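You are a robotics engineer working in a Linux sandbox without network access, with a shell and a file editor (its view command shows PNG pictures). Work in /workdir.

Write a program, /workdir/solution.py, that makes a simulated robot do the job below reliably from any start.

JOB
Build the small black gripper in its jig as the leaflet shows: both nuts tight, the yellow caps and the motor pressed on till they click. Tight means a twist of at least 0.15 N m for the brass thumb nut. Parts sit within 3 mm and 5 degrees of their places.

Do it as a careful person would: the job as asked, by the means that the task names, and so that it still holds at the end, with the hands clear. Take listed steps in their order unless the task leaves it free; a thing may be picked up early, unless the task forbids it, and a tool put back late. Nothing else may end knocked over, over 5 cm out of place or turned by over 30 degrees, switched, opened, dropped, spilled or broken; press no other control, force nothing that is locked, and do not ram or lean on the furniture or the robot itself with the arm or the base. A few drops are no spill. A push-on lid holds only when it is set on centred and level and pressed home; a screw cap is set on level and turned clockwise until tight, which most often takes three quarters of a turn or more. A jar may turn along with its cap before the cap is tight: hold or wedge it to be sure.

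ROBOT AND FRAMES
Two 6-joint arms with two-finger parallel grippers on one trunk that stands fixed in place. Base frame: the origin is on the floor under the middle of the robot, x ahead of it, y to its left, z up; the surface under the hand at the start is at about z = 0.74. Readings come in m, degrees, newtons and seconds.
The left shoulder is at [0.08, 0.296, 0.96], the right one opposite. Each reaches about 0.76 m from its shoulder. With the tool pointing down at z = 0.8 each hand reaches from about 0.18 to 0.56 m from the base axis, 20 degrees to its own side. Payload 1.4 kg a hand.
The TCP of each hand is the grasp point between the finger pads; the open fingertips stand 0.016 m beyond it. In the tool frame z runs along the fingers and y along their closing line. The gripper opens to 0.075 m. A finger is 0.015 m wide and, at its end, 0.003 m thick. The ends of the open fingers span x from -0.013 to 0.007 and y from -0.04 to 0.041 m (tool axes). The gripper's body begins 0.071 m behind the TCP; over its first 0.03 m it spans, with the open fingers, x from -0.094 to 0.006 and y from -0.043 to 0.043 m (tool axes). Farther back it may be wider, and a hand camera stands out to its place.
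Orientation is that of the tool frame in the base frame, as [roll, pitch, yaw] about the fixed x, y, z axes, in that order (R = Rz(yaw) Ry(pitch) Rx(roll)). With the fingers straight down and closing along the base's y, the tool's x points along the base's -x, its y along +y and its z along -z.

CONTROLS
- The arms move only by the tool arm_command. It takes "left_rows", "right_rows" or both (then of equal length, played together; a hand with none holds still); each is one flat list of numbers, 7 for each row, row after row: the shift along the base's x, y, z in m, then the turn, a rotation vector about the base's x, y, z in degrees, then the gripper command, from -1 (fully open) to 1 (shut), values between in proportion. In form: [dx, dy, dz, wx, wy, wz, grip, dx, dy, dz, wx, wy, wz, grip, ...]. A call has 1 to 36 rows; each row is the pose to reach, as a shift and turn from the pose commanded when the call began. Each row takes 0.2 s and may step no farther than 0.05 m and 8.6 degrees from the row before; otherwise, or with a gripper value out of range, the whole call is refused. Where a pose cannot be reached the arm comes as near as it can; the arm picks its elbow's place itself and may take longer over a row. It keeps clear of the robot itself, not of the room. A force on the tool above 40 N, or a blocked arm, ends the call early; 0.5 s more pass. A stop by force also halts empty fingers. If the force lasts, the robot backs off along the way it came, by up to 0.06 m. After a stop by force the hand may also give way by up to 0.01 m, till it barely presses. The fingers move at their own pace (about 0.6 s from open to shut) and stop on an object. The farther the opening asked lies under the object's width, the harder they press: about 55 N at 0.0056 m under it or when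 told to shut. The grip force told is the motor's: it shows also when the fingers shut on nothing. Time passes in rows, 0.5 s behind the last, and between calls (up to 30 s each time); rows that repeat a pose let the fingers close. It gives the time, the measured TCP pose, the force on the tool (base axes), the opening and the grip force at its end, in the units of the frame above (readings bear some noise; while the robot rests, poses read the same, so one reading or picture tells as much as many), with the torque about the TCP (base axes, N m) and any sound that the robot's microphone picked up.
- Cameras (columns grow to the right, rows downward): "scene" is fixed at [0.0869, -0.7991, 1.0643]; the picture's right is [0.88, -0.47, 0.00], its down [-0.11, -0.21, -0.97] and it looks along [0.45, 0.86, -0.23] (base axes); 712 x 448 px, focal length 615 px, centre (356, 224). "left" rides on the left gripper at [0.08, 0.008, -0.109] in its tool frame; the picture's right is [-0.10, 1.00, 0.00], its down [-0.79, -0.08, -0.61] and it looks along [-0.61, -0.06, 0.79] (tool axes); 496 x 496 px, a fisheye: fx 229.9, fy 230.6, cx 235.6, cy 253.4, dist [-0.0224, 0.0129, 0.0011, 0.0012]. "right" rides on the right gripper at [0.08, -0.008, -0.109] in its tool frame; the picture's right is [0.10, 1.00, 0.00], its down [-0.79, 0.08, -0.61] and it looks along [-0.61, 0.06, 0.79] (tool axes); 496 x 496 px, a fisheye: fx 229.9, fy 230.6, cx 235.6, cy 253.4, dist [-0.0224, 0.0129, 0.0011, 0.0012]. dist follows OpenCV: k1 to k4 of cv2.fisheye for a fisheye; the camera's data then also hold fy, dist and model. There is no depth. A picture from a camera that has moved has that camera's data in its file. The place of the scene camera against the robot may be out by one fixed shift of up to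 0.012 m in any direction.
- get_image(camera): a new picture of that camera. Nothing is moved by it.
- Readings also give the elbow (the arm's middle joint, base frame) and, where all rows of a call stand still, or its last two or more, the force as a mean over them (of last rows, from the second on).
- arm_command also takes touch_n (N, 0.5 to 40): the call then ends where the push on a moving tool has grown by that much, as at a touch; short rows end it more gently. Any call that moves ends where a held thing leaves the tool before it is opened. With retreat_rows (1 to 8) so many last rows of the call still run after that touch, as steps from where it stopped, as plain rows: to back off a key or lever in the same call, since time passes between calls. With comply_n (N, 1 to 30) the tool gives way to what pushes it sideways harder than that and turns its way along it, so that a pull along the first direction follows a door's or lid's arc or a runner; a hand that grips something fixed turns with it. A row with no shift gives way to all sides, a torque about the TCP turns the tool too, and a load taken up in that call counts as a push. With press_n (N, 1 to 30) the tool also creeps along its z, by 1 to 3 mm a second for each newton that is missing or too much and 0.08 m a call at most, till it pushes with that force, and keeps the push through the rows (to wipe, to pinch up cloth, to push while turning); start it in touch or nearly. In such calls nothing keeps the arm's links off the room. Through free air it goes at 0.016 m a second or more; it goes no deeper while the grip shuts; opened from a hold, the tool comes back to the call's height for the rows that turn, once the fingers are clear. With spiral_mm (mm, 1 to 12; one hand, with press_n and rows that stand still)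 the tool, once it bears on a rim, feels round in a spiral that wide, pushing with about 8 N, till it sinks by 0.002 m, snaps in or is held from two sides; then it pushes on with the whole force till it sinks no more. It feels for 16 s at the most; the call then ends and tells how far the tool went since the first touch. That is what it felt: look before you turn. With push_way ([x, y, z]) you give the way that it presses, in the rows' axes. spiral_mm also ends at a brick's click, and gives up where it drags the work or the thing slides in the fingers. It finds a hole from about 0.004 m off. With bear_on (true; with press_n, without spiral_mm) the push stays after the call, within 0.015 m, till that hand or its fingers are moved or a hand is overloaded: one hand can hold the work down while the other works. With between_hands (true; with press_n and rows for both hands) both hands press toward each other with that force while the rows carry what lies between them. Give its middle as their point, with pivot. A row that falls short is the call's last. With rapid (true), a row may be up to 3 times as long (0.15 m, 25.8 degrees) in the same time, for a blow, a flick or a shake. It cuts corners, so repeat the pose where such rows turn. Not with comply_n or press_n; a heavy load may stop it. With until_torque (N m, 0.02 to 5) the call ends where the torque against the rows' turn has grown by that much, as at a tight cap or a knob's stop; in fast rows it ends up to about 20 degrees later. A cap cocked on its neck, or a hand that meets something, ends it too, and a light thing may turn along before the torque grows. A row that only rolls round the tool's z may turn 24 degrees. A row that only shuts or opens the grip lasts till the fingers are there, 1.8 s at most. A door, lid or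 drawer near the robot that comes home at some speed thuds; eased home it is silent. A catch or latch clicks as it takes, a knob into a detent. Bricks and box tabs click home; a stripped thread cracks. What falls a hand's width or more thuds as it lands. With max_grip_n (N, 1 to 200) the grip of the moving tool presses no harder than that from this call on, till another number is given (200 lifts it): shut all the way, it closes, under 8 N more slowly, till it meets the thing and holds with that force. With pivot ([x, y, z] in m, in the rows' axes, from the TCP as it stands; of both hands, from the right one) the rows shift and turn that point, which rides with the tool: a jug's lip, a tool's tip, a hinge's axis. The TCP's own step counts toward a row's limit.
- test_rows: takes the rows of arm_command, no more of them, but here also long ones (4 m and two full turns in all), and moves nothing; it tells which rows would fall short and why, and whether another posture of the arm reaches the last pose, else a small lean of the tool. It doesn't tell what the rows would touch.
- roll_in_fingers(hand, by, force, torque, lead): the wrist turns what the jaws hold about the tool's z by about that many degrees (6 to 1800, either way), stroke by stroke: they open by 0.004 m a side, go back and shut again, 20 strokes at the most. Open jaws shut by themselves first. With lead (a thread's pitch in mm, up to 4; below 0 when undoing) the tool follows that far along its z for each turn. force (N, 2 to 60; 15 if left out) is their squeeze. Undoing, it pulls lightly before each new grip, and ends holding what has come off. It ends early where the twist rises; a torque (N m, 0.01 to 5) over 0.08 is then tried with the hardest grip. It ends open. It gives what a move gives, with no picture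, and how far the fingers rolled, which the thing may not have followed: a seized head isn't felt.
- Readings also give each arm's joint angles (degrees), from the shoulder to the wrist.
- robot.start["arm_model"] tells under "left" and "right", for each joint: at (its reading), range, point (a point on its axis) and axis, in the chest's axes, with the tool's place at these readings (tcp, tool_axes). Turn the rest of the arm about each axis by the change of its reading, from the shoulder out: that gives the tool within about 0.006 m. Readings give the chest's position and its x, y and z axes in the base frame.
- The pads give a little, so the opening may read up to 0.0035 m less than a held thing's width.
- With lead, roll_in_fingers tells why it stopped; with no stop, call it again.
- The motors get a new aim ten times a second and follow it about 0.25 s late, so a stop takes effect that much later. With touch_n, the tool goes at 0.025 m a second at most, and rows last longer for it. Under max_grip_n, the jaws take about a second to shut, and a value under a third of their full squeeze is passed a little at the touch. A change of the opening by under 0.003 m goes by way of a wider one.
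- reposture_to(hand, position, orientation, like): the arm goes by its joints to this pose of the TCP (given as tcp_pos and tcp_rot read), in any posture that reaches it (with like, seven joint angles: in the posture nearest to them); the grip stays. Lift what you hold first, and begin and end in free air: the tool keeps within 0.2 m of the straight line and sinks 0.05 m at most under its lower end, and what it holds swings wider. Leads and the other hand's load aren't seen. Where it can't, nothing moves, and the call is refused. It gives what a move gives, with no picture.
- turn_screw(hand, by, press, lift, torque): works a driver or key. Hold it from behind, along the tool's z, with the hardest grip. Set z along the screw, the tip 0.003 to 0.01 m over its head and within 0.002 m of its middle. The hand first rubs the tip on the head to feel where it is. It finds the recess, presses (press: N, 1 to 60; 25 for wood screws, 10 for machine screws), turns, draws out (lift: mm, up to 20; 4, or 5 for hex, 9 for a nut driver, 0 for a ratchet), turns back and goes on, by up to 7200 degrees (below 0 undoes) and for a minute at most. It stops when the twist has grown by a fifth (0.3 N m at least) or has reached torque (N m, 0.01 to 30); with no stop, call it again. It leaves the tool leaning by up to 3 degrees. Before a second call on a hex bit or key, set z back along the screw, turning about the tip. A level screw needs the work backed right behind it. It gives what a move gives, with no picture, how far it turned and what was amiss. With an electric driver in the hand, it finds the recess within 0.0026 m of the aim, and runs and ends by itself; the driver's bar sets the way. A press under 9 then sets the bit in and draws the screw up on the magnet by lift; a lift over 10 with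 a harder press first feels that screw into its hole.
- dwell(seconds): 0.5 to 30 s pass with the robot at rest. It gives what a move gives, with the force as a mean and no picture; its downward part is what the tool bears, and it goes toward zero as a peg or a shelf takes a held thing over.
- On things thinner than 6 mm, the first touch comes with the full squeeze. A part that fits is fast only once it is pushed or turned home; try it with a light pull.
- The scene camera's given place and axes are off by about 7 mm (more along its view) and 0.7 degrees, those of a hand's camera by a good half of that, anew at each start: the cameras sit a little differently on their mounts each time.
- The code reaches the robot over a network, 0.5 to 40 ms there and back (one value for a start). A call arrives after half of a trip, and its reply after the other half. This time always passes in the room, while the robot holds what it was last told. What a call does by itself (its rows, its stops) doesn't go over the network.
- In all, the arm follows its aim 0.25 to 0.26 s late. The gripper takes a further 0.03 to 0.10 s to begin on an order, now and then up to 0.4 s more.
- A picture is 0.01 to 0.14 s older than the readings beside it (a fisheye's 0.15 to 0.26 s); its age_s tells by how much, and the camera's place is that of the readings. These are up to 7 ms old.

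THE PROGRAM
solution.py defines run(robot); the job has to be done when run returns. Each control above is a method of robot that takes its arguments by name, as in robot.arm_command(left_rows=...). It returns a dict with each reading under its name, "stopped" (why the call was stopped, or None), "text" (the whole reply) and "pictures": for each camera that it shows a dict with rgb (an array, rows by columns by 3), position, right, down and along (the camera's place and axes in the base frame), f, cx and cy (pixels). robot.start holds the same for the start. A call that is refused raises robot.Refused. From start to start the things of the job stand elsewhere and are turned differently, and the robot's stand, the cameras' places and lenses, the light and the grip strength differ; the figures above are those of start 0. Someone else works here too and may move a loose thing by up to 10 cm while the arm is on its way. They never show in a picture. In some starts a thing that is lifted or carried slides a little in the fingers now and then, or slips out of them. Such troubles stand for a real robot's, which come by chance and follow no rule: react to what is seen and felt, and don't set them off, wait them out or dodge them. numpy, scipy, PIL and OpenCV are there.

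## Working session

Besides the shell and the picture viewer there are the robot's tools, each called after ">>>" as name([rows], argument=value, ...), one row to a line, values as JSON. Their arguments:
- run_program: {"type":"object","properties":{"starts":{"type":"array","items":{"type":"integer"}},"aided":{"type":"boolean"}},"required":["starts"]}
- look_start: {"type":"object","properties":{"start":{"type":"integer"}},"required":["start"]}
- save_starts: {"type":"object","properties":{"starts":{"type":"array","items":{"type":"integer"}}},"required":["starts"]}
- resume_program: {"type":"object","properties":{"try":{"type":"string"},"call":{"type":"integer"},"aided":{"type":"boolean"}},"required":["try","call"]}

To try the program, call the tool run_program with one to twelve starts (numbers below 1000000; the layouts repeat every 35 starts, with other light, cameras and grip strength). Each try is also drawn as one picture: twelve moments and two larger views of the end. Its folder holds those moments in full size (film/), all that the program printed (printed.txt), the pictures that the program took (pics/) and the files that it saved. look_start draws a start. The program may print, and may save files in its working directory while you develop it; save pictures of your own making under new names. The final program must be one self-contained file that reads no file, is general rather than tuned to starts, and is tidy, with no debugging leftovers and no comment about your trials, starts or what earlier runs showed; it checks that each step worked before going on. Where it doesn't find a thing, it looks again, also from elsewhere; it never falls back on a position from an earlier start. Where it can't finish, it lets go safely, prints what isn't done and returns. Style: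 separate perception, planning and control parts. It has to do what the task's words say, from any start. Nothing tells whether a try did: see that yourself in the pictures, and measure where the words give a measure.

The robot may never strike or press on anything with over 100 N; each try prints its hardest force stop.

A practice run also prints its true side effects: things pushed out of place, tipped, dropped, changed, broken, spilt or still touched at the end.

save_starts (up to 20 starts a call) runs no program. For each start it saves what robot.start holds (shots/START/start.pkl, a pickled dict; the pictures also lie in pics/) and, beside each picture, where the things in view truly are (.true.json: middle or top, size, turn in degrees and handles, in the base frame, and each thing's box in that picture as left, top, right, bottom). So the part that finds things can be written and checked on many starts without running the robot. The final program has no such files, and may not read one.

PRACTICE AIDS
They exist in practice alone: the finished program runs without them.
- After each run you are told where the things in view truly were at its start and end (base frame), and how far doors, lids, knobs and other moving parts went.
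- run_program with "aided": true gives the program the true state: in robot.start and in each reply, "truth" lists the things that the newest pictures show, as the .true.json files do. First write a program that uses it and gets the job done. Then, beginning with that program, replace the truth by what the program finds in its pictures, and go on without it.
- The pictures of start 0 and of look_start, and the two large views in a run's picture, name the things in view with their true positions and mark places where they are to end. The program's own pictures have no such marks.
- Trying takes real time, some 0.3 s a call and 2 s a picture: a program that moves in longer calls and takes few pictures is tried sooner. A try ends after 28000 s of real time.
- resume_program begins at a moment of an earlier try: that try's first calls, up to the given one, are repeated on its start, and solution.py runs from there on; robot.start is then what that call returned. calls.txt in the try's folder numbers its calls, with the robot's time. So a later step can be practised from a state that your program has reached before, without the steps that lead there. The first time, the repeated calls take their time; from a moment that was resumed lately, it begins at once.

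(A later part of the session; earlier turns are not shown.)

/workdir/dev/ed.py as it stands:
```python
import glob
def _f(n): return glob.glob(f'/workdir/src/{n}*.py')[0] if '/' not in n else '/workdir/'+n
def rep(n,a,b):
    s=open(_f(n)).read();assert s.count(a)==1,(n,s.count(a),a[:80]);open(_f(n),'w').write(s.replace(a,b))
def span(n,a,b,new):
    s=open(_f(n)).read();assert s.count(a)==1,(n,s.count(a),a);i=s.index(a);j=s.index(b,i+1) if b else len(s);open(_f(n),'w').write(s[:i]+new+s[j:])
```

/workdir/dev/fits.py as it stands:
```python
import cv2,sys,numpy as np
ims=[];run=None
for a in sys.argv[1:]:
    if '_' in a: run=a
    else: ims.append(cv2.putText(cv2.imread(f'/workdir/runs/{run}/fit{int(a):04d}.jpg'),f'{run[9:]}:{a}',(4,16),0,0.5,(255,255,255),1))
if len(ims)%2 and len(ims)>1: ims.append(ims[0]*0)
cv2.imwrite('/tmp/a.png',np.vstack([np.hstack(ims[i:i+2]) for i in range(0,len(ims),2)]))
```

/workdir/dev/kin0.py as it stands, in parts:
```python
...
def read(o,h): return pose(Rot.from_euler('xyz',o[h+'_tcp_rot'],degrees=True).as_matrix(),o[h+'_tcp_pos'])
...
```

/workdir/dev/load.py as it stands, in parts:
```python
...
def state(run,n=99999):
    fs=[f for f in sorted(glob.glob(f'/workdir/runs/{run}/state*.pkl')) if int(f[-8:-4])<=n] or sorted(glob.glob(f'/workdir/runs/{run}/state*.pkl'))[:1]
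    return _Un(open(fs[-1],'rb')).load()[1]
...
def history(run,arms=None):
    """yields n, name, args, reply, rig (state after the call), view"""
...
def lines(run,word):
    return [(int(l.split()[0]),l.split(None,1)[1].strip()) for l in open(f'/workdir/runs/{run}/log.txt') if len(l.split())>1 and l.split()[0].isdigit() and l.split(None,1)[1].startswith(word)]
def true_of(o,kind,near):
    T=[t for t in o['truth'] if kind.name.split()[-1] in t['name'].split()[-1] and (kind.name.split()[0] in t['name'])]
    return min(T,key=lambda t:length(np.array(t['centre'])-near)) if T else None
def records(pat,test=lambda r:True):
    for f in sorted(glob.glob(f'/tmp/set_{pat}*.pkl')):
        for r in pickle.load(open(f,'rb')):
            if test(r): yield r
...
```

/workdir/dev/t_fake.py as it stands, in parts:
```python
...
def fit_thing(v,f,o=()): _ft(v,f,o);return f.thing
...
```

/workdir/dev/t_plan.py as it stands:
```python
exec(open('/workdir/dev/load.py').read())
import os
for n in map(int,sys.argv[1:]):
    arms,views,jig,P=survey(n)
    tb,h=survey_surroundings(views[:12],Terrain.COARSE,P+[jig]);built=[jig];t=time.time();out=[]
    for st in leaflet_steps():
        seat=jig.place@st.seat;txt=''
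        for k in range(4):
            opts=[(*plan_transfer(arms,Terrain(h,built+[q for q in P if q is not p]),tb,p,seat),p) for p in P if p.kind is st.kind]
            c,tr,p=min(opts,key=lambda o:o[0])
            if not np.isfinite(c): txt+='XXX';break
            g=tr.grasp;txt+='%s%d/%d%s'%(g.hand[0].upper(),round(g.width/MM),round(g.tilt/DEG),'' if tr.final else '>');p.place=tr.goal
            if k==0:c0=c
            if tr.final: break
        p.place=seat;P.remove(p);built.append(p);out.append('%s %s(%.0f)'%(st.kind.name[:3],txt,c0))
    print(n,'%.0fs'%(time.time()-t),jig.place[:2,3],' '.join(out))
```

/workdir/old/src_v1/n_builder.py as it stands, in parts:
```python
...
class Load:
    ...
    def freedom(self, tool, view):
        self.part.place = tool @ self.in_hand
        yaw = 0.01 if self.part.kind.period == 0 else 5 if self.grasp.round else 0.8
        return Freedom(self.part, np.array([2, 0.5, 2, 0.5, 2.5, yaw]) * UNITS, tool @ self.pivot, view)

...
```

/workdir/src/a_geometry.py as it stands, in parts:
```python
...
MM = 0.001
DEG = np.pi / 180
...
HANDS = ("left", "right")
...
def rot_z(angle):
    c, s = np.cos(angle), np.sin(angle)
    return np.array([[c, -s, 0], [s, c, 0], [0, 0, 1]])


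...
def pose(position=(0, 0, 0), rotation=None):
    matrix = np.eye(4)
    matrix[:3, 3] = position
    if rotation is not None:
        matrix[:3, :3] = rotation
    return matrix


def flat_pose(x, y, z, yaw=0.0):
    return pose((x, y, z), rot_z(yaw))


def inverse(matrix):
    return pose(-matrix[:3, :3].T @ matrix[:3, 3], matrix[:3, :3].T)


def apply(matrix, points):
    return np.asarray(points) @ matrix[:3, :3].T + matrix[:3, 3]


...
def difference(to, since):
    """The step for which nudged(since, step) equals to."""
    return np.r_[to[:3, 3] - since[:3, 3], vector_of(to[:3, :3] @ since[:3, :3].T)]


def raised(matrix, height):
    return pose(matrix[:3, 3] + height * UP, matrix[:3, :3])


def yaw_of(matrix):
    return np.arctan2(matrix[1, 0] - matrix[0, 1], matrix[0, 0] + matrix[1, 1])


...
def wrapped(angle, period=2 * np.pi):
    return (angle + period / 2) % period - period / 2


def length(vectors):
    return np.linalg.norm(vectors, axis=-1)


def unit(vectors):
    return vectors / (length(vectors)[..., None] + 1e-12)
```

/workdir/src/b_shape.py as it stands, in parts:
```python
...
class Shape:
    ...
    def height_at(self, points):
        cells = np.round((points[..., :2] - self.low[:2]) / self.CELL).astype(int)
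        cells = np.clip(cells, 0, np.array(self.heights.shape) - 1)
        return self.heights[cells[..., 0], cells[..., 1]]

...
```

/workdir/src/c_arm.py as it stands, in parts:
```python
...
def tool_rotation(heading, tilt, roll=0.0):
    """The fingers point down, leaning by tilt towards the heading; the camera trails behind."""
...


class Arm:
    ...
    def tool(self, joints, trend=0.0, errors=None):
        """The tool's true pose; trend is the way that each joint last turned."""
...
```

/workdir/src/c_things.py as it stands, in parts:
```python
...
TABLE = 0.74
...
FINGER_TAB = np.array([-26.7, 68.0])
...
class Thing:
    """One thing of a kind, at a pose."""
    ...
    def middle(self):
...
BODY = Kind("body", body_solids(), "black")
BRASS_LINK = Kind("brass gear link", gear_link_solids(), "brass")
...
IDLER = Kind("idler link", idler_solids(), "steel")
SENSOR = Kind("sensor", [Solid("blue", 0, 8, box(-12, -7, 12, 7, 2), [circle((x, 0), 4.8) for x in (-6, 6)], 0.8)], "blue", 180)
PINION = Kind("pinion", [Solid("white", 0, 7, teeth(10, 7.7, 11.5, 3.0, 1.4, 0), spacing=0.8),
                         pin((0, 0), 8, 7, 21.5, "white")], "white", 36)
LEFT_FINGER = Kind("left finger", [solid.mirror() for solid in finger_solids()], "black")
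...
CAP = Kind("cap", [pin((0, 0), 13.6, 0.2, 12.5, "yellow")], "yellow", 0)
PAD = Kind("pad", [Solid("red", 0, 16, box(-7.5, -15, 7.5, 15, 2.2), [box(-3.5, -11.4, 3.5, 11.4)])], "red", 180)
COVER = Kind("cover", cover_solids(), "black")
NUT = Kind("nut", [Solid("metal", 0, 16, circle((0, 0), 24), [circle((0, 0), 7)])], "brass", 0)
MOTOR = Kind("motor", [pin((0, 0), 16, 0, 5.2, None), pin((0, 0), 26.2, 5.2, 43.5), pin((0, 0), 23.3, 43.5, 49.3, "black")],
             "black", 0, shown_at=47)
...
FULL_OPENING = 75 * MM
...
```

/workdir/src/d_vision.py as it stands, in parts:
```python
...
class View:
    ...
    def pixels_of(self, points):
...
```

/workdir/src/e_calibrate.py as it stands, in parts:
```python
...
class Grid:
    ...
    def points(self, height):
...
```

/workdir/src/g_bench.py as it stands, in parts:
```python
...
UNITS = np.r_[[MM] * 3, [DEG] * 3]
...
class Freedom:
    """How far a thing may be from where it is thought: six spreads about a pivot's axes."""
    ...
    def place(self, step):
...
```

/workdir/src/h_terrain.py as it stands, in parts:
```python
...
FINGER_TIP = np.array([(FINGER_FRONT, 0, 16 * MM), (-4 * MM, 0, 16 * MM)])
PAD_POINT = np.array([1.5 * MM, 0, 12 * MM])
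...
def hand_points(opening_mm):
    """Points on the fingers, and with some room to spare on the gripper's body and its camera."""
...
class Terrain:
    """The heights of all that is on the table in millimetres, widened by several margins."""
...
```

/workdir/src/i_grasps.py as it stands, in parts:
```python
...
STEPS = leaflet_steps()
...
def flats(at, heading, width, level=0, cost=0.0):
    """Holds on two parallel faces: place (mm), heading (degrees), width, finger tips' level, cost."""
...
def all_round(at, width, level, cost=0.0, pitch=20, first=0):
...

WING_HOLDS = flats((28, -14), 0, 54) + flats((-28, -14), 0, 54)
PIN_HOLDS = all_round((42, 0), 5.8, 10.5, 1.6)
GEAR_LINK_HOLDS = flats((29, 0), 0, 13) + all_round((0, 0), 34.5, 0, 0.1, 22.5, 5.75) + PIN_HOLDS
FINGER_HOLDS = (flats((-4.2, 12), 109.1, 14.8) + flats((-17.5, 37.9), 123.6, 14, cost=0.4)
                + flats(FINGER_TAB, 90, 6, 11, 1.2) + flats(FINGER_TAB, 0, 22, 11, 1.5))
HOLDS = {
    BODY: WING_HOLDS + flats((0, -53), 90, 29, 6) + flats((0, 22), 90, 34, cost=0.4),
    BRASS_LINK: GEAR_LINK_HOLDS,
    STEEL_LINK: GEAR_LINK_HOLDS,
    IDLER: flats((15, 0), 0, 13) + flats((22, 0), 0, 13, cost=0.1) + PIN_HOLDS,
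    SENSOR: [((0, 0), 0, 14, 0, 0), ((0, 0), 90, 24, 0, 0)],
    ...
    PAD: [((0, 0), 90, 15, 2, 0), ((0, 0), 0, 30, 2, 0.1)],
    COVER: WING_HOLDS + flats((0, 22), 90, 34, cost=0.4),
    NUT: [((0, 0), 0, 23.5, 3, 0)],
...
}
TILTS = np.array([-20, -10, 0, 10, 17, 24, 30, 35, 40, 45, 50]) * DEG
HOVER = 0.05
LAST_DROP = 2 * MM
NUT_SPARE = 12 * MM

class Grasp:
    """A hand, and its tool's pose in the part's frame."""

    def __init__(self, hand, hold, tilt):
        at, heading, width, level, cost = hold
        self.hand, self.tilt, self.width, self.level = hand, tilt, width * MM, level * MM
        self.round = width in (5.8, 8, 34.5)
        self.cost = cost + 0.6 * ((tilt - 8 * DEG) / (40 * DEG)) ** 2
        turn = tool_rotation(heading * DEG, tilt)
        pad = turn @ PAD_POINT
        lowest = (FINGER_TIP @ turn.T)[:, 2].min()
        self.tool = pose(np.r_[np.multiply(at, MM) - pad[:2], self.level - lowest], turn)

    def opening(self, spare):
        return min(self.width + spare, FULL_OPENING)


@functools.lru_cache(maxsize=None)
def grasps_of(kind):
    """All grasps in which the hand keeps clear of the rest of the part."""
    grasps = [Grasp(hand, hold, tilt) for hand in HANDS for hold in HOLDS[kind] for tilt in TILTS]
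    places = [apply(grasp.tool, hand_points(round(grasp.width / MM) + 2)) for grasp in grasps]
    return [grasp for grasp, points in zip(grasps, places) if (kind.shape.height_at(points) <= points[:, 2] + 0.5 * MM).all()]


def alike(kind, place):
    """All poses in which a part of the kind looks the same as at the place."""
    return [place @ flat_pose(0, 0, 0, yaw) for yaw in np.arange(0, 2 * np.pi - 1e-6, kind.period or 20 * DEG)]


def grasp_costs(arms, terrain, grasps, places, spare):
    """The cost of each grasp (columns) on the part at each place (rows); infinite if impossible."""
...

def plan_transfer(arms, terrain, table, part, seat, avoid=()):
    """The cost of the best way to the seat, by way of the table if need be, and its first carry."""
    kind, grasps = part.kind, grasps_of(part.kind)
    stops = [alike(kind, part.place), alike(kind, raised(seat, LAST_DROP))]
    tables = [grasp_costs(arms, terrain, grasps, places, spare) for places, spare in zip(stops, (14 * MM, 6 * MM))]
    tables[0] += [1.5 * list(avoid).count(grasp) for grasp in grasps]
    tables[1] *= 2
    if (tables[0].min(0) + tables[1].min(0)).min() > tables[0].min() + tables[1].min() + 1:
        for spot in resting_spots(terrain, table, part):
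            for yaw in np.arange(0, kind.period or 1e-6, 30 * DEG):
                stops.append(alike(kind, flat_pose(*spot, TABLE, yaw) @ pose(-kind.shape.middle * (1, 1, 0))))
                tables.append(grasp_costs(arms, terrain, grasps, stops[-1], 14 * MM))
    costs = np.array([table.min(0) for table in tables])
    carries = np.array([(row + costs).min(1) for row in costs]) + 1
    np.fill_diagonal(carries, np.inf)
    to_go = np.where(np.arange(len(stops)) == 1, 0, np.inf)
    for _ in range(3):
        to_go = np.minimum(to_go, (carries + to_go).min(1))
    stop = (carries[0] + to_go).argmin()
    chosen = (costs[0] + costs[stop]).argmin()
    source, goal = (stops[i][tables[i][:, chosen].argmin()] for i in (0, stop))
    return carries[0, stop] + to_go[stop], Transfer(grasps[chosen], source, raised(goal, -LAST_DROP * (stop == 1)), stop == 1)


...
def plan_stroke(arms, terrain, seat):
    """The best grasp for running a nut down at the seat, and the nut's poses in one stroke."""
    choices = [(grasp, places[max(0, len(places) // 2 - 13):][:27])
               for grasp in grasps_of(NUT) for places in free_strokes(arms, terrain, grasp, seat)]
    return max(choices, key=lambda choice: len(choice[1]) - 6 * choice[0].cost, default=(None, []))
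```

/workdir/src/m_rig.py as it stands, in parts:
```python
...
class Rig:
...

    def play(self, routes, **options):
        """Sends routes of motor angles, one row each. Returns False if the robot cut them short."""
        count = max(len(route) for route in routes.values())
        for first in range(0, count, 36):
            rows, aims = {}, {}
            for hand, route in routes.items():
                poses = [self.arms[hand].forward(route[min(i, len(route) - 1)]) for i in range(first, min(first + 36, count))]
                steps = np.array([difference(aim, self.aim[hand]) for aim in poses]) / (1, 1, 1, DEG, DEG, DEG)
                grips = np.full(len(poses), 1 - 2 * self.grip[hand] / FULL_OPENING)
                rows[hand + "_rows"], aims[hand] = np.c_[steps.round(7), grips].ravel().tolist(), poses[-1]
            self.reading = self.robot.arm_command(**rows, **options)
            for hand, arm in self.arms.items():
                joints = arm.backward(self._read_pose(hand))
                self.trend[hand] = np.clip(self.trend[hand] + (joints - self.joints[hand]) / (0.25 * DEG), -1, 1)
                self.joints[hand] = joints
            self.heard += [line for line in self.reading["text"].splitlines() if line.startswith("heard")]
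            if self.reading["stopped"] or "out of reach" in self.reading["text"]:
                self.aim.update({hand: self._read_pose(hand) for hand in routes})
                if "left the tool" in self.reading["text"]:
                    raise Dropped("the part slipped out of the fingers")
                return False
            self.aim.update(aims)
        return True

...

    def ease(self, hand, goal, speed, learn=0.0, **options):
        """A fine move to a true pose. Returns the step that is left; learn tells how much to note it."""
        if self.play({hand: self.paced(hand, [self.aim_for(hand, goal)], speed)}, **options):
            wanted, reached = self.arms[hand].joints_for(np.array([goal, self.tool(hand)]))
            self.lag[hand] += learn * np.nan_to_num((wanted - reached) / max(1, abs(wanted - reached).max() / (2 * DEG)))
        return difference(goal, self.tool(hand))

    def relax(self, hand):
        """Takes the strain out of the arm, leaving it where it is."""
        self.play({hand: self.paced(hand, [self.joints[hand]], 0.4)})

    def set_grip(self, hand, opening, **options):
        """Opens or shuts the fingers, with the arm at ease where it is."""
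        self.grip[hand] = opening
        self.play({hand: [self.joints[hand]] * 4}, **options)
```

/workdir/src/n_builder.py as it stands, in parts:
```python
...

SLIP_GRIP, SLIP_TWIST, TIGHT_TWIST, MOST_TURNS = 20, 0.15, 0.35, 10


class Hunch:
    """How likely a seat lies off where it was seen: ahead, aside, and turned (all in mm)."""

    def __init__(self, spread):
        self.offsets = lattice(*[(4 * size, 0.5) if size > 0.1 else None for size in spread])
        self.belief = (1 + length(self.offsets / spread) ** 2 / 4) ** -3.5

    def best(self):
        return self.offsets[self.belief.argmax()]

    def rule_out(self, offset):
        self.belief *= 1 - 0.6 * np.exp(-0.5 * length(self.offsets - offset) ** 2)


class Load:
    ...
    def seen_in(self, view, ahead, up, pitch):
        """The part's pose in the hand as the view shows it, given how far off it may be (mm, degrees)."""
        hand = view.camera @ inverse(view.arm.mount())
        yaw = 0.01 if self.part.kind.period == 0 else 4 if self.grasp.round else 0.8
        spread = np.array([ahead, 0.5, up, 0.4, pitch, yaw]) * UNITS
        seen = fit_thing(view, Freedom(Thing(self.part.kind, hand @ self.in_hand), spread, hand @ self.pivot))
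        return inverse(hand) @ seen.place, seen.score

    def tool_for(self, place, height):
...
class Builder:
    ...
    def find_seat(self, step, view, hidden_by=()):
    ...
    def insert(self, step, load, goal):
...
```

```bash
cd /workdir; cat > /tmp/e.py <<'E'
import sys; sys.path.insert(0,'dev')
from ed import *
span('i_','WING_HOLDS =','HOLDS = {','''WING_HOLDS = flats((28, -14), 0, 54) + flats((-28, -14), 0, 54)
PIN_HOLDS = all_round((42, 0), 5.8, 10.5, 1.6)
GEAR_LINK_HOLDS = flats((29, 0), 0, 13, 2.5, 0.3) + all_round((0, 0), 34.5, 0, 0, 22.5, 5.75) + PIN_HOLDS
FINGER_HOLDS = (flats((-4.2, 12), 109.1, 14.8) + flats((-17.5, 37.9), 123.6, 14, cost=0.4)
                + flats(FINGER_TAB, 90, 6, 11, 1.2) + flats(FINGER_TAB, 0, 22, 11, 1.5))
''')
rep('i_','flats((22, 0), 0, 13, cost=0.1)','flats((22, 0), 0, 13, 2.5, 0.3)')
rep('i_','TILTS = np.array([-20, -10,','TILTS = np.array([-40, -30, -20, -10,')
rep('i_','LAST_DROP = 2 * MM','LAST_DROP = 0.5 * MM')
span('i_','class Grasp:','def alike','''class Grasp:
    """A hand, and its tool's pose in the part's frame.

    A grasp that comes askew to the faces turns the part as it shuts, by an uncertain angle.
    It only serves to fetch a part from where no other grasp reaches it.
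    """

    def __init__(self, hand, hold, tilt, skew=0):
        at, heading, width, level, cost = hold
        self.hand, self.tilt, self.width, self.level, self.askew = hand, tilt, width * MM, level * MM, skew != 0
        self.round = width in (5.8, 8, 34.5)
        self.span = self.width + 0.5 * MM * abs(skew)
        self.cost = cost + 0.6 * ((tilt - 8 * DEG) / (40 * DEG)) ** 2 + 0.15 * abs(skew)
        turn = tool_rotation((heading + skew) * DEG, tilt)
        pad = turn @ PAD_POINT
        lowest = (FINGER_TIP @ turn.T)[:, 2].min()
        self.tool = pose(np.r_[np.multiply(at, MM) - pad[:2], self.level - lowest], turn)

    def opening(self, spare):
        return min(self.span + spare, FULL_OPENING)


@functools.lru_cache(maxsize=None)
def grasps_of(kind, skew=0):
    """All grasps in which the hand keeps clear of the rest of the part."""
    grasps = [Grasp(hand, hold, tilt, skew) for hand in HANDS for hold in HOLDS[kind] for tilt in TILTS]
    places = [apply(grasp.tool, hand_points(round(grasp.opening(2 * MM) / MM))) for grasp in grasps]
    return [grasp for grasp, points in zip(grasps, places) if (kind.shape.height_at(points) <= points[:, 2] + 0.5 * MM).all()]


''')
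E
python /tmp/e.py; cat > dev/t_reach.py <<'E'
exec(open('/workdir/dev/load.py').read())
rng=np.random.default_rng(0)
A=[state('024_start%d'%n,1).arms for n in (0,36,37,38,39,42,43,47,50,51,52,54)]
E=Terrain(np.zeros(Terrain.COARSE.shape),[])
def ok(k,x,y,G):
    p=flat_pose(x,y,TABLE,rng.uniform(0,7))@pose(-k.shape.middle*(1,1,0))
    return np.isfinite(grasp_costs(A[rng.integers(12)],E,G,alike(k,p),14*MM)).any()
for k in (CAP,PAD,SENSOR,PINION,NUT,MOTOR,IDLER,BRASS_LINK,LEFT_FINGER,COVER,BODY):
  for sk in ((0,),(0,-20,20,-40,40)):
    if len(sk)>1 and k.period<1: continue
    G=sum((grasps_of(k,s) for s in sk),[])
    print('%-8s'%k.name[:8],len(G),'far',[sum(ok(k,.06+d*.99,.3-d*.14,G) for _ in range(20)) for d in (.6,.62,.64,.66,.68,.69,.70,.72)],'near',[sum(ok(k,x,rng.uniform(0,.5),G) for _ in range(20)) for x in (.19,.2,.21,.22,.24,.26)])
E
python dev/t_reach.py
```

```text
cap      24 far [np.int64(20), np.int64(20), np.int64(20), np.int64(20), np.int64(20), np.int64(20), np.int64(0), np.int64(0)] near [np.int64(2), np.int64(20), np.int64(20), np.int64(20), np.int64(20), np.int64(20)]
pad      48 far [np.int64(20), np.int64(20), np.int64(20), np.int64(17), np.int64(11), np.int64(9), np.int64(0), np.int64(0)] near [np.int64(1), np.int64(8), np.int64(20), np.int64(20), np.int64(20), np.int64(20)]
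pad      240 far [np.int64(20), np.int64(20), np.int64(20), np.int64(20), np.int64(20), np.int64(20), np.int64(0), np.int64(0)] near [np.int64(0), np.int64(20), np.int64(20), np.int64(20), np.int64(20), np.int64(20)]
sensor   48 far [np.int64(20), np.int64(20), np.int64(20), np.int64(15), np.int64(13), np.int64(9), np.int64(0), np.int64(0)] near [np.int64(2), np.int64(8), np.int64(20), np.int64(20), np.int64(20), np.int64(20)]
sensor   240 far [np.int64(20), np.int64(20), np.int64(20), np.int64(20), np.int64(20), np.int64(20), np.int64(0), np.int64(0)] near [np.int64(3), np.int64(20), np.int64(20), np.int64(20), np.int64(20), np.int64(20)]
pinion   52 far [np.int64(20), np.int64(20), np.int64(20), np.int64(20), np.int64(20), np.int64(20), np.int64(0), np.int64(0)] near [np.int64(20), np.int64(20), np.int64(20), np.int64(20), np.int64(20), np.int64(20)]
nut      24 far [np.int64(20), np.int64(20), np.int64(20), np.int64(20), np.int64(20), np.int64(20), np.int64(0), np.int64(0)] near [np.int64(2), np.int64(20), np.int64(20), np.int64(20), np.int64(20), np.int64(20)]
motor    26 far [np.int64(20), np.int64(20), np.int64(20), np.int64(20), np.int64(20), np.int64(20), np.int64(0), np.int64(0)] near [np.int64(20), np.int64(20), np.int64(20), np.int64(20), np.int64(20), np.int64(20)]
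idler li 564 far [np.int64(20), np.int64(20), np.int64(20), np.int64(20), np.int64(20), np.int64(14), np.int64(12), np.int64(0)] near [np.int64(19), np.int64(20), np.int64(20), np.int64(20), np.int64(20), np.int64(20)]
idler li 2776 far [np.int64(20), np.int64(20), np.int64(20), np.int64(20), np.int64(20), np.int64(17), np.int64(14), np.int64(0)] near [np.int64(19), np.int64(20), np.int64(20), np.int64(20), np.int64(20), np.int64(20)]
brass ge 734 far [np.int64(20), np.int64(20), np.int64(20), np.int64(20), np.int64(20), np.int64(18), np.int64(14), np.int64(3)] near [np.int64(20), np.int64(20), np.int64(20), np.int64(20), np.int64(20), np.int64(20)]
brass ge 3780 far [np.int64(20), np.int64(20), np.int64(20), np.int64(20), np.int64(20), np.int64(20), np.int64(17), np.int64(1)] near [np.int64(20), np.int64(20), np.int64(20), np.int64(20), np.int64(20), np.int64(20)]
left fin 188 far [np.int64(20), np.int64(20), np.int64(18), np.int64(18), np.int64(14), np.int64(9), np.int64(11), np.int64(4)] near [np.int64(18), np.int64(20), np.int64(20), np.int64(20), np.int64(20), np.int64(20)]
left fin 914 far [np.int64(20), np.int64(20), np.int64(20), np.int64(20), np.int64(20), np.int64(17), np.int64(17), np.int64(4)] near [np.int64(20), np.int64(20), np.int64(20), np.int64(20), np.int64(20), np.int64(20)]
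cover    132 far [np.int64(20), np.int64(20), np.int64(20), np.int64(19), np.int64(13), np.int64(13), np.int64(7), np.int64(4)] near [np.int64(17), np.int64(16), np.int64(19), np.int64(20), np.int64(20), np.int64(20)]
cover    224 far [np.int64(20), np.int64(20), np.int64(20), np.int64(20), np.int64(16), np.int64(13), np.int64(8), np.int64(7)] near [np.int64(16), np.int64(20), np.int64(20), np.int64(20), np.int64(20), np.int64(20)]
body     156 far [np.int64(20), np.int64(20), np.int64(20), np.int64(20), np.int64(18), np.int64(17), np.int64(13), np.int64(7)] near [np.int64(20), np.int64(20), np.int64(20), np.int64(20), np.int64(20), np.int64(20)]
body     232 far [np.int64(20), np.int64(20), np.int64(20), np.int64(20), np.int64(17), np.int64(16), np.int64(16), np.int64(9)] near [np.int64(20), np.int64(20), np.int64(20), np.int64(20), np.int64(20), np.int64(20)]
```

```bash
cd /workdir; cat > /tmp/e.py <<'E'
import sys; sys.path.insert(0,'dev')
from ed import *
rep('i_','40, 45, 50]) * DEG','40, 45, 50, 53]) * DEG')
rep('i_','** 2 + 0.15 * abs(skew)','** 2 + 3 * (tilt > 51 * DEG) + 0.15 * abs(skew)')
rep('i_','COVER: WING_HOLDS + flats((0, 22), 90, 34, cost=0.4),','COVER: WING_HOLDS + flats((0, 22), 90, 34, cost=0.4) + flats((44, -14), 0, 54, cost=1.5) + flats((-44, -14), 0, 54, cost=1.5),')
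span('i_','def plan_transfer','    if (tables[0].min(0)','''def plan_transfer(arms, terrain, table, part, seat, avoid=()):
    """The cost of the best way to the seat, by way of the table if need be, and its first carry."""
    kind, grasps = part.kind, grasps_of(part.kind)
    stops = [alike(kind, part.place), alike(kind, raised(seat, LAST_DROP))]
    if grasp_costs(arms, terrain, grasps, stops[0], 14 * MM).min() > 4:
        grasps = [grasp for skew in (0, -20, 20, -40, 40) for grasp in grasps_of(kind, skew)]
    tables = [grasp_costs(arms, terrain, grasps, places, spare) for places, spare in zip(stops, (14 * MM, 6 * MM))]
    tables[0] += [1.5 * list(avoid).count(grasp) for grasp in grasps]
    tables[1] = 2 * tables[1] + [np.inf if grasp.askew else 0 for grasp in grasps]
''')
rep('i_','def grasps_of(kind, skew=0):','def grasps_of(kind, skew):')
rep('i_','grasps_of(part.kind)','grasps_of(part.kind, 0)')
rep('i_','grasps_of(NUT)','grasps_of(NUT, 0)')
E
python /tmp/e.py; ls /tmp/sv*.pkl | tr '\n' ' '; python dev/t_plan.py 0 36 37 41 42 43 47 48 50 51 52 54
```

```text
/tmp/sv0.pkl /tmp/sv36.pkl /tmp/sv37.pkl /tmp/sv41.pkl /tmp/sv42.pkl /tmp/sv43.pkl /tmp/sv47.pkl /tmp/sv48.pkl /tmp/sv50.pkl /tmp/sv51.pkl /tmp/sv52.pkl /tmp/sv54.pkl Traceback (most recent call last):
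  File "/workdir/dev/t_plan.py", line 7, in <module>
    seat=jig.place@st.seat;txt=''
                   ^^^^^^^
AttributeError: 'str' object has no attribute 'seat'
```

```bash
cd /workdir; sed -i 's/in leaflet_steps():/in STEPS.values():/; s/out.append(\(.*\))$/out+=[\1] if c0>5 else []/' dev/t_plan.py; python dev/t_plan.py 0 36 37 41 42 43 47 48 50 51 52 54
```

```text
0 2s [ 0.48 -0.01] 
36 3s [ 0.48 -0.02] 
37 2s [0.52 0.08] lef L22/40>L15/17(6)
41 3s [ 0.57 -0.07] lef L15/50>R15/45(5)
42 2s [0.48 0.1 ] idl L6/10>L13/17(6)
43 4s [0.53 0.09] lef L15/50>L15/17(10)
47 2s [0.52 0.04] 
48 2s [ 0.54 -0.01] rig R22/45>R15/30(7) pad R30/50>R15/45(12)
50 3s [ 0.53 -0.01] lef L22/30>L15/30(6)
51 2s [0.53 0.02] 
52 4s [0.53 0.04] ste R13/45>L13/24(5)
54 3s [ 0.53 -0.08] idl L6/50(8) rig R6/40>R15/17(5)
```

```bash
cd /workdir; dev/pk 024_start51 "right pad" 9 | grep -v "turn\|tighten" | cut -c1-420 | head -50
```

```text
540 == right pad right 15.00 45.00 True 2.61
550 shut 13.90 [-.1 0 2.0 0 -.3 0] [2.5 .1 1.9 0 .6 -.3] .50 TRUE [1.4 15.0 .8 2.5 0]
554 watch [2.9 0 1.7 .1 1.3 -.4] .53 TRUE [-4.0 17.1 -.4 1.7 0] seat [.2 0 0] cam [-.4 .3 .2]
556 watch [3.1 0 1.8 0 .9 -.5] .49 TRUE [-3.9 16.6 -1.5 1.9 1.0] seat [.3 -.2 0] cam [0 -.7 -1.8]
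(1.5 -1.0 14.9 y-.4) 559 stir -1.00 1.50 1.00 [4.9 .3 14.1 -.2 -1.5 -.3]
560 stir -1.00 3 1.00 [4.4 1.7 14.0 -.1 -1.6 -.7]
561 stir -1.00 5 1.00 [3.5 1.4 13.2 -.4 -1.2 -.4]
562 stir -1.00 8 1.00 [2.9 1.7 11.4 -.1 -1.2 -.6]
562 setback the part does not go down
568 set [.1 0 -3.3 0 .2 -.1] 13.90
572 == right pad right 15.00 50.00 True 2.98
581 shut 13.90 [-1.5 0 -.1 0 0 0] [-3.3 .2 .4 0 1.1 .1] .51 TRUE [1.6 14.3 .4 2.0 0]
585 watch [-4.7 .2 .3 0 2.7 .1] .70 TRUE [-1.6 17.0 .4 1.5 1.0] seat [.1 1.3 0] cam [-.2 0 .7]
587 watch [-4.8 .1 .4 0 2.7 .1] .72 TRUE [-1.0 17.4 -.1 2.2 2.0] seat [0 1.5 0] cam [.3 .2 .7]
(2.0 .1 18.5 y-.3) (2.0 -.6 17.3 y-.3) (2.6 0 18.2 y-.3) (2.0 .4 18.3 y-.5) (1.7 .6 18.1 y-.2) (1.9 1.6 18.1 y-.3) (1.5 -.1 17.7 y-.4) (3.1 .3 18.0 y-.2) 686 stir -1.00 1.50 1.00 [2.2 1.2 .8 0 -.6 .1]
691 seated [.6 .5 .2 .4 -.5 .2] .62 TRUE [-4.9 17.6 .7 1.8 0]
```

```bash
cd /workdir; dev/pk 024_start51 "cover" 9 | cut -c1-420; dev/pk 024_start51 "left nut" 9 | grep -v "turn\|tighten" | cut -c1-420 | head -50; python dev/fits.py 024_start51 550 556 581 587
```

```text
692 == cover right 34.00 50.00 False 4.62
703 shut 33.20 [-3.9 0 -.6 0 .7 0] [-7.2 1.2 -1.6 .1 1.2 1.5] .64 TRUE [8.3 20.8 -.9 .8 0]
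707 set [.1 -.7 -4.0 -.3 -.2 -.1] 33.20
711 == cover right 54.00 24.00 True 1.50
719 shut 53.00 [-1.0 0 .1 0 0 0] [-.3 .3 -.5 .1 .3 -.4] .70 TRUE [-.7 9.5 1.3 2.1 0]
723 watch [.2 .3 -.9 .3 .4 -.4] .53 TRUE [-5.2 11.5 .2 1.7 1.0] seat [0 .2 -.8] cam [-.1 -.7 .4]
725 watch [.4 .4 -.9 .1 .5 -.4] .45 TRUE [-5.0 11.5 1.0 1.4 0] seat [.1 .3 -.5] cam [-.1 -.1 .5]
(-.6 -.2 11.5 y0) 728 stir -1.00 1.50 1.00 [0 3.2 10.0 1.1 -.1 .2]
729 stir -1.00 3 1.00 [-.3 .6 5.5 .8 .5 -.6]
730 stir -1.00 5 1.00 [.6 -.9 3.7 .4 .2 -.4]
731 stir -1.00 8 1.00 [-.3 -.5 1.4 .2 .2 -.3]
736 seated [-.6 1.0 6.3 3.6 -.3 .2] .25 TRUE [-5.5 12.9 6.0 1.8 11.0]
737 == left nut left 23.50 17.00 True 1.09
747 shut 22.30 [.4 0 1.7 0 -.2 0] [1.5 0 1.5 -.1 .2 0] .73 TRUE [-4.7 10.7 .9 -10.2 0]
751 watch [1.5 .1 1.4 -.1 .9 0] .64 TRUE [-7.0 12.4 .5 -11.1 0] seat [-.4 1.4 0] cam [-.2 -1.0 .9]
753 watch [1.4 .1 1.4 -.1 .8 0] .73 TRUE [-7.4 12.4 .3 -10.3 1.0] seat [.1 1.4 0] cam [.1 -1.1 .2]
(1.1 0 4.3 y-.1) (.5 -.6 4.2 y.1) (0 .8 4.8 y.1) (-.3 -.7 4.6 y-.1) (0 .8 5.0 y0) (1.8 0 4.9 y.1) (1.1 -.3 5.1 y0) (1.5 -.7 5.3 y-.1) 851 setback the part does not go on
857 set [-.2 -.1 -4.3 0 -.1 0] 21.80
861 == left nut left 23.50 24.00 True 1.29
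870 shut 21.40 [-.5 0 1.8 0 -.2 0] [.2 .1 1.5 0 .3 0] .72 TRUE [-5.1 10.9 .7 -17.0 0]
874 watch [-.1 .1 1.5 0 1.1 0] .57 TRUE [-7.1 12.6 .4 -17.3 1.0] seat [0 1.2 0] cam [.4 -1.4 1.5]
876 watch [.1 .1 1.4 0 1.0 0] .61 TRUE [-7.6 12.6 .5 -17.0 1.0] seat [.6 1.6 0] cam [-1.2 -.5 -.2]
(-.5 -.2 4.5 y.2) (-1.2 .7 4.1 y.2) (.2 -.6 4.0 y0) (.7 0 4.6 y0) (.2 -1.3 4.0 y0) (1.0 .1 4.4 y.2) (-.7 -.2 3.8 y0) (-.5 1.2 3.7 y.1) 974 setback the part does not go on
980 set [1.4 -1.2 -3.2 -.1 -.4 .1] 21.30
984 == left nut left 23.50 10.00 True 1.36
993 shut 21.30 [-.2 0 1.5 0 0 0] [0 0 1.3 0 .6 0] .65 TRUE [-4.1 11.2 .5 -20.1 0]
997 watch [0 .1 1.2 0 1.4 0] .54 TRUE [-5.6 13.1 0 -19.5 1.0] seat [0 1.5 0] cam [1.4 -.6 1.5]
999 watch [0 0 1.1 0 1.6 0] .55 TRUE [-6.1 12.2 .1 -20.2 1.0] seat [.6 1.7 0] cam [.3 -.4 .1]
(-.1 .6 3.9 y0) (-1.6 .1 2.5 y0) 1006 stir -1.00 1.50 1.00 [0 0 2.6 -.1 0 -.1]
1007 stir -1.00 3 1.00 [-.4 .3 2.2 -.2 -.1 -.5]
1008 stir -1.00 5 1.00 [.2 .7 1.4 0 .1 -.5]
1009 first .02
1014 seated [1.6 .6 -1.4 -.9 1.2 -.1] .39 TRUE [-5.3 14.1 1.0 -52.2 17.0]
1014 stroke left 24.00 161
1016 seated [.9 1.1 -.7 -1.0 1.1 -.3] .39 TRUE [-5.9 14.3 1.0 7.8 17.0]
1119 seated [-.1 -.4 .2 .8 .9 -.2] .65 TRUE [-5.5 11.8 0 -22.2 0]
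```

View /tmp/a.png

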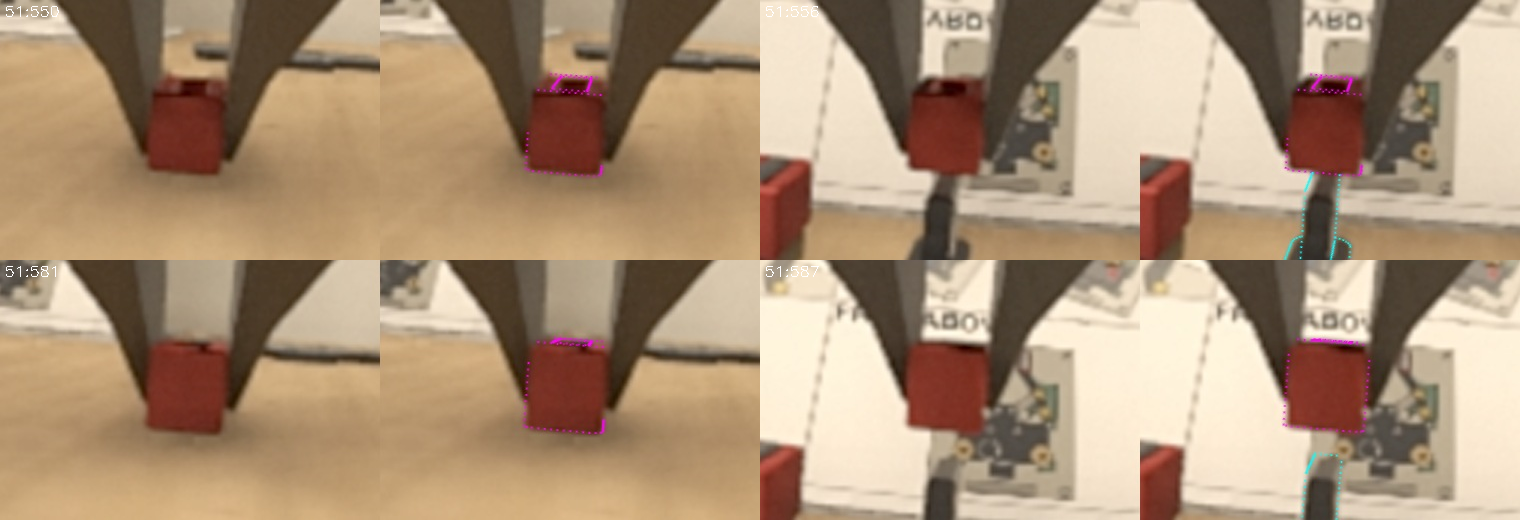

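```bash
cd /workdir; cat > dev/t_seat.py <<'E'
exec(open('/workdir/dev/load.py').read())
R=[];t0=time.time()
for r in records('024',lambda r:r['what']=='seated' and 'nut' not in r['label']):
    b=state(r['run'],r['n']-1);st=STEPS[r['label']];v=r['view'];k=st.kind
    seat=b.find_seat(st,v,[Thing(k,b.jig.place@st.seat)]);others=[b.jig,*b.built.values()]
    a=fit_thing(v,Freedom(Thing(k,seat),np.array([0.4,0.4,0.7,0.5,0.5,1.5])*UNITS,seat),others)
    w=fit_thing(v,Freedom(Thing(k,seat),np.array([2,2,2.5,1,1,5 if k.period else 0.01])*UNITS,seat),others)
    P=k.shape.points;d=length(v.pixels_of(apply(w.place,P))-v.pixels_of(apply(seat,P)))*length(apply(seat,P)-v.camera[:3,3])/230/MM
    t=true_of({'truth':r['truth']},k,a.middle)
    tr=np.r_[(t['centre'][2]-a.middle[2])/MM,wrapped(t['yaw']-yaw_of(seat)/DEG,k.period/DEG or 1e-9),t['tilt']] if t else np.full(3,99)
    R.append((r['run'][9:],r['n'],r['label'],a.score,w.score,d.max(),tr,r['tilt']))
print(time.time()-t0)
bad=lambda r:abs(r[6][0])>2 or abs(r[6][1])>5 or r[6][2]>2
for r in R:
    if bad(r) or r[3]<0.42 or r[5]>2.5: print('BAD' if bad(r) else 'ok ',*r[:3],'%.2f %.2f %.1f'%r[3:6],r[6],r[7])
print(len(R))
E
python dev/t_seat.py
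```

```text
bash:  6550 Killed                     python dev/t_seat.py
```

```bash
cd /workdir; sed -i 's/\[2,2,2.5,1,1,5 if/[2,2,1.5,.5,.5,5 if/' dev/t_seat.py; python dev/t_seat.py
```

```text
26.461089849472046
BAD 0 87 body 0.49 0.49 1.5 [2.31 0.32 0.  ] 10.0
ok  0 487 cover 0.39 0.32 2.5 [0.84 0.93 1.  ] 10.0
BAD 36 67 body 0.52 0.52 1.3 [2.5 0.1 0. ] 10.0
ok  36 309 left finger 0.41 0.45 1.5 [0.91 0.13 0.  ] 17.0
BAD 37 67 body 0.50 0.50 1.1 [2.01 0.34 0.  ] 10.0
ok  37 569 cover 0.37 0.34 3.2 [0.44 0.85 1.  ] 10.0
ok  38 317 left finger 0.41 0.43 1.3 [ 0.91 -0.14  0.  ] 17.0
BAD 39 109 left gear link 0.26 0.59 7.8 [2.68 8.69 3.  ] 10.0
BAD 39 159 right gear link 0.45 0.63 2.9 [2.52 0.99 8.  ] 10.0
BAD 39 345 left finger 0.38 0.45 2.6 [ 0.9  -0.74  3.  ] 10.0
BAD 42 67 body 0.48 0.48 1.3 [ 2.02 -1.57  0.  ] 10.0
BAD 42 109 left gear link 0.26 0.52 7.1 [1.78 6.52 3.  ] 10.0
BAD 42 322 pinion 0.46 0.47 2.0 [-0.28 -7.57  0.  ] 10.0
ok  42 345 left finger 0.38 0.42 2.9 [ 0.96 -2.76  0.  ] 24.0
ok  42 581 cover 0.38 0.38 2.0 [ 0.68 -1.27  1.  ] 10.0
BAD 43 79 body 0.51 0.51 1.1 [2.05 0.04 0.  ] 10.0
BAD 43 298 pinion 0.64 0.65 1.9 [-0.24 -8.96  0.  ] 10.0
BAD 47 88 body 0.46 0.46 1.5 [ 2.24 -0.24  0.  ] 10.0
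ok  47 366 right finger 0.54 0.56 3.6 [0.84 2.26 0.  ] 30.0
ok  47 536 cover 0.40 0.40 2.1 [ 1.03 -0.59  1.  ] 17.0
BAD 50 143 right gear link 0.33 0.66 10.5 [  1.49 -11.34   3.  ] 40.0
ok  50 167 left idler link 0.58 0.50 3.5 [ 0.52 -1.85  0.  ] 30.0
ok  50 846 cover 0.42 0.34 4.0 [ 1.03 -0.07  1.  ] 17.0
BAD 51 85 body 0.53 0.54 1.3 [2.1  1.79 0.  ] 17.0
ok  51 335 pinion 0.16 0.26 5.8 [1.17 3.79 0.  ] 17.0
BAD 51 736 cover 0.19 0.23 5.0 [ 3.98  1.77 11.  ] 24.0
BAD 52 67 body 0.55 0.54 1.1 [2.   0.07 0.  ] 10.0
ok  52 556 cover 0.41 0.33 5.4 [ 1.43 -0.16  1.  ] 30.0
BAD 54 136 right gear link 0.36 0.76 9.6 [ 2.89 -8.94  3.  ] 0.0
173
```

```bash
cd /workdir; cat > /tmp/p.py <<'E'
exec(open('/workdir/dev/load.py').read())
for r in records('024',lambda r:r['what'] in('seated','watch','hover') and r['label']=='pinion'):
    b=state(r['run'],r['n']-1);st=STEPS[r['label']];v=r['view'];k=st.kind
    t=true_of({'truth':r['truth']},k,np.zeros(3))
    if r['what']=='seated':
        seat=b.find_seat(st,v,[Thing(k,b.jig.place@st.seat)]);others=[b.jig,*b.built.values()]
        w=fit_thing(v,Freedom(Thing(k,seat),np.array([2,2,1.5,.5,.5,5])*UNITS,seat),others)
        tj=[x for x in r['truth'] if 'jig' in x['name']];tb=[x for x in r['truth'] if 'body' in x['name']];tl=[x for x in r['truth'] if 'brass gear' in x['name']]
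        print(r['run'][9:],'fit %.1f true %.1f'%(difference(w.place,seat)[5]/DEG,wrapped(t['yaw']-yaw_of(seat)/DEG,36)),'%.2f'%w.score,[x['yaw'] for x in tj+tb+tl],'%.1f'%(yaw_of(b.jig.place)/DEG))
E
python /tmp/p.py
```

```text
0 fit -0.5 true 0.3 0.62 [-89.0, 50.0] -90.3
36 fit -0.3 true -0.9 0.54 [-90.0, 49.0] -90.1
37 fit -0.2 true 0.3 0.50 [-90.0, 52.0] -90.3
38 fit 0.3 true -0.4 0.55 [-90.0, 49.0] -89.6
39 fit -1.7 true -1.5 0.55 [-90.0, 69.0] -89.5
42 fit -5.4 true -7.6 0.47 [-90.0, 51.0] -88.4
43 fit -7.7 true -9.0 0.65 [-91.0, 51.0] -90.0
47 fit -0.5 true -0.2 0.52 [-90.0, 51.0] -89.8
50 fit 0.7 true 0.8 0.65 [-90.0, 51.0] -89.8
51 fit 4.4 true 3.8 0.26 [-90.0, 51.0] -91.8
52 fit -2.8 true -1.9 0.56 [-90.0, 49.0] -90.1
54 fit -4.3 true -3.5 0.67 [-90.0, 51.0] -91.5
```

```bash
cd /workdir; cat > /tmp/p.py <<'E'
exec(open('/workdir/dev/load.py').read())
import re
for run in ['024_start%d'%n for n in (0,37,47,51,52)]:
    H=lines(run,'==');S={n:l for n,l in lines(run,'shut')};Z={};out=[]
    for n,name,k,o,rig,v in history(run):
        Z[n]={h:apply(rig.tool(h),FINGER_TIP)[:,2].min() for h in HANDS}
        if n in S and v is not None:
            h=[l for m,l in H if m<n][-1]
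            if any(w in h for w in('cap','pad','nut')): hd=v.arm.hand;out.append('%.1f/%.1f'%((Z[n-2][hd]-Z[n-3][hd])/MM,(Z[n-1][hd]-Z[n-3][hd])/MM))
    print(run,*out)
E
python /tmp/p.py
```

```text
024_start0 2.0/1.6 1.4/1.6 0.8/0.2 0.1/-0.0 0.6/0.9 0.2/-0.0 2.8/2.8
024_start37 1.9/2.8 0.4/0.1 1.4/1.4 3.2/3.3 1.7/2.0 3.0/3.1 0.6/1.0
024_start47 2.6/2.8 0.4/0.2 2.6/2.3 1.1/0.6 0.9/0.7 0.8/0.5 1.5/1.6
024_start51 1.8/1.6 -0.1/-0.3 2.0/1.6 1.1/0.5 2.2/2.1 1.3/0.8 1.1/-0.0 2.6/2.1 1.3/1.3 1.8/1.2 1.4/1.5 2.3/2.2
024_start52 1.6/2.1 0.1/-0.1 0.2/0.0 0.5/-0.0 -0.8/0.2 0.4/0.5 0.3/0.3 1.0/0.5
```

```bash
cd /workdir; cat > /tmp/e.py <<'E'
import sys; sys.path.insert(0,'dev')
from ed import *
rep('m_','''    def relax(self''','''    def settle(self, hand, goal):
        """Creeps up on a true pose against the joints' friction."""
        for _ in range(4):
            error = self.ease(hand, goal, 0.08, 0.5)
            if abs(error[2]) < 0.8 * MM and length(error[:2]) < 2 * MM:
                break

    def relax(self''')
rep('m_','''def ease(self, hand, goal, speed, learn=0.0, **options):''','''def ease(self, hand, goal, speed, learn=0.0):''')
rep('m_','''speed)}, **options):''','''speed)}):''')
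rep('m_','''def set_grip(self, hand, opening, **options):''','''def set_grip(self, hand, opening):''')
rep('m_','''* 4}, **options)''','''* 4})''')
rep('m_','''def play(self, routes, **options):''','''def play(self, routes):''')
rep('m_','''(**rows, **options)''','''(**rows)''')
span('n_','SLIP_GRIP, SLIP_TWIST','class Hunch','''TIGHT_TWIST = 0.38
FREE_TURNS, MOST_TURNS = 4.5, 10


''')
rep('n_','1 - 0.6 * np.exp(-0.5 * length(self.offsets - offset) ** 2)','1 - 0.8 * np.exp(-0.5 * length((self.offsets - offset) / (1.3, 1.0, 1.0)) ** 2)')
rep('n_','''        return inverse(hand) @ seen.place, seen.score
''','''        sight = unit(seen.middle - view.camera[:3, 3])
        unsure = sight * (sight @ (seen.middle - freedom.thing.middle)) * 0.1 / (0.1 + sight[2] ** 2) * (ahead < 2)
        return inverse(hand) @ pose(-unsure) @ seen.place, seen.score
''')
rep('n_','''        seen = fit_thing(view, Freedom(Thing(self.part.kind, hand @ self.in_hand), spread, hand @ self.pivot))
''','''        freedom = Freedom(Thing(self.part.kind, hand @ self.in_hand), spread, hand @ self.pivot)
        seen = fit_thing(view, freedom)
''')
E
python /tmp/e.py; cat > /tmp/p.py <<'E'
exec(open('/workdir/dev/load.py').read())
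import re,os
rows=[]
for run in [os.path.basename(d) for d in sorted(glob.glob('runs/024*'))]:
    H=lines(run,'==');S=lines(run,'shut');W=lines(run,'watch');P=lines(run,'peck');ST=lines(run,'stir');SE=lines(run,'seated')
    arr=lambda l:[np.array(x.split(),float) for x in re.findall(r'\[(.*?)\]',l)]
    tools={n:{h:rig.tool(h) for h in HANDS} for n,name,k,o,rig,v in history(run)}
    for (n,h),(m,_) in zip(H,H[1:]+[(9999,0)]):
        f=lambda L:[(k,l) for k,l in L if n<k<=m]
        if not f(SE) or 'pinion' in h: continue
        w=h.split();tilt=float(w[-3]);hand=w[-5];s=arr(f(S)[0][1]);wa=arr(f(W)[-1][1]);k,st=f(ST)[-1];g=arr(st)[0]
        hd=yaw_of(tools[k][hand]@pose((0,0,0),tool_rotation(0,tilt*DEG).T));g=rot_z(hd).T@g[:3]
        rows.append((tilt,s[0][0],s[1][0],wa[0][0],wa[0][0]-g[0],s[0][2],s[1][2],wa[0][2],wa[0][4],g[1],w[-6]))
A=np.array([r[:-1] for r in rows]);N=np.array([r[-1] for r in rows])
for lo,hi in((-30,12),(12,26),(26,37),(37,60)):
    a=A[(A[:,0]>lo)&(A[:,0]<hi)];e=a[:,4:5]-a[:,1:4];print(lo,hi,len(a),'true-ahead minus before/shut/watch mean',e.mean(0),'sd',e.std(0),'aside',a[:,9].std().round(2),'best w',np.polyfit(a[:,3]-a[:,1],a[:,4]-a[:,1],1))
for k in set(N):
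    a=A[N==k];e=a[:,4:5]-a[:,1:4];print(k,len(a),e.mean(0),e.std(0),'pitch',a[:,8].mean().round(1),a[:,8].std().round(1))
print([ (r[-1],np.array(r[:-1])) for r in rows if abs(r[3]-r[2])>2 or abs(r[7]-r[6])>1.2 or abs(r[8])>3.5])
E
python /tmp/p.py
```

```text
-30 12 33 true-ahead minus before/shut/watch mean [ 0.2  -0.06 -0.09] sd [1.05 0.56 0.4 ] aside 0.52 best w [ 0.96 -0.08]
12 26 82 true-ahead minus before/shut/watch mean [ 0.38 -0.27 -0.23] sd [1.53 0.98 0.82] aside 0.46 best w [ 1.36 -0.45]
26 37 44 true-ahead minus before/shut/watch mean [ 0.75 -0.32 -0.36] sd [1.28 0.63 0.75] aside 0.54 best w [ 0.86 -0.2 ]
37 60 13 true-ahead minus before/shut/watch mean [-0.58 -0.79 -0.84] sd [2.08 1.07 0.8 ] aside 0.61 best w [ 1.01 -0.84]
link 48 [-0.37 -0.45 -0.35] [1.   0.6  0.43] pitch -0.6 0.8
sensor 12 [ 1.11  0.06 -0.21] [1.22 0.49 0.43] pitch -1.3 1.5
cap 40 [1.18 0.15 0.31] [1.41 0.79 0.69] pitch -0.2 1.2
pad 18 [ 0.92 -0.66 -0.87] [1.75 0.91 0.67] pitch 0.7 1.0
nut 11 [-0.09 -0.17 -0.09] [0.91 0.48 0.39] pitch 1.3 0.5
body 12 [0.39 0.27 0.22] [1.02 0.48 0.35] pitch 0.8 0.1
cover 9 [ 1.51  0.24 -0.09] [0.82 0.48 0.4 ] pitch 0.1 0.4
finger 22 [-0.59 -1.16 -1.19] [1.48 1.04 0.79] pitch 0.4 1.0
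[('finger', array([24.  , -1.9 , -1.4 , -0.7 , -1.49, -0.  , -0.6 , -0.8 ,  3.8 ,  0.47]))]
```

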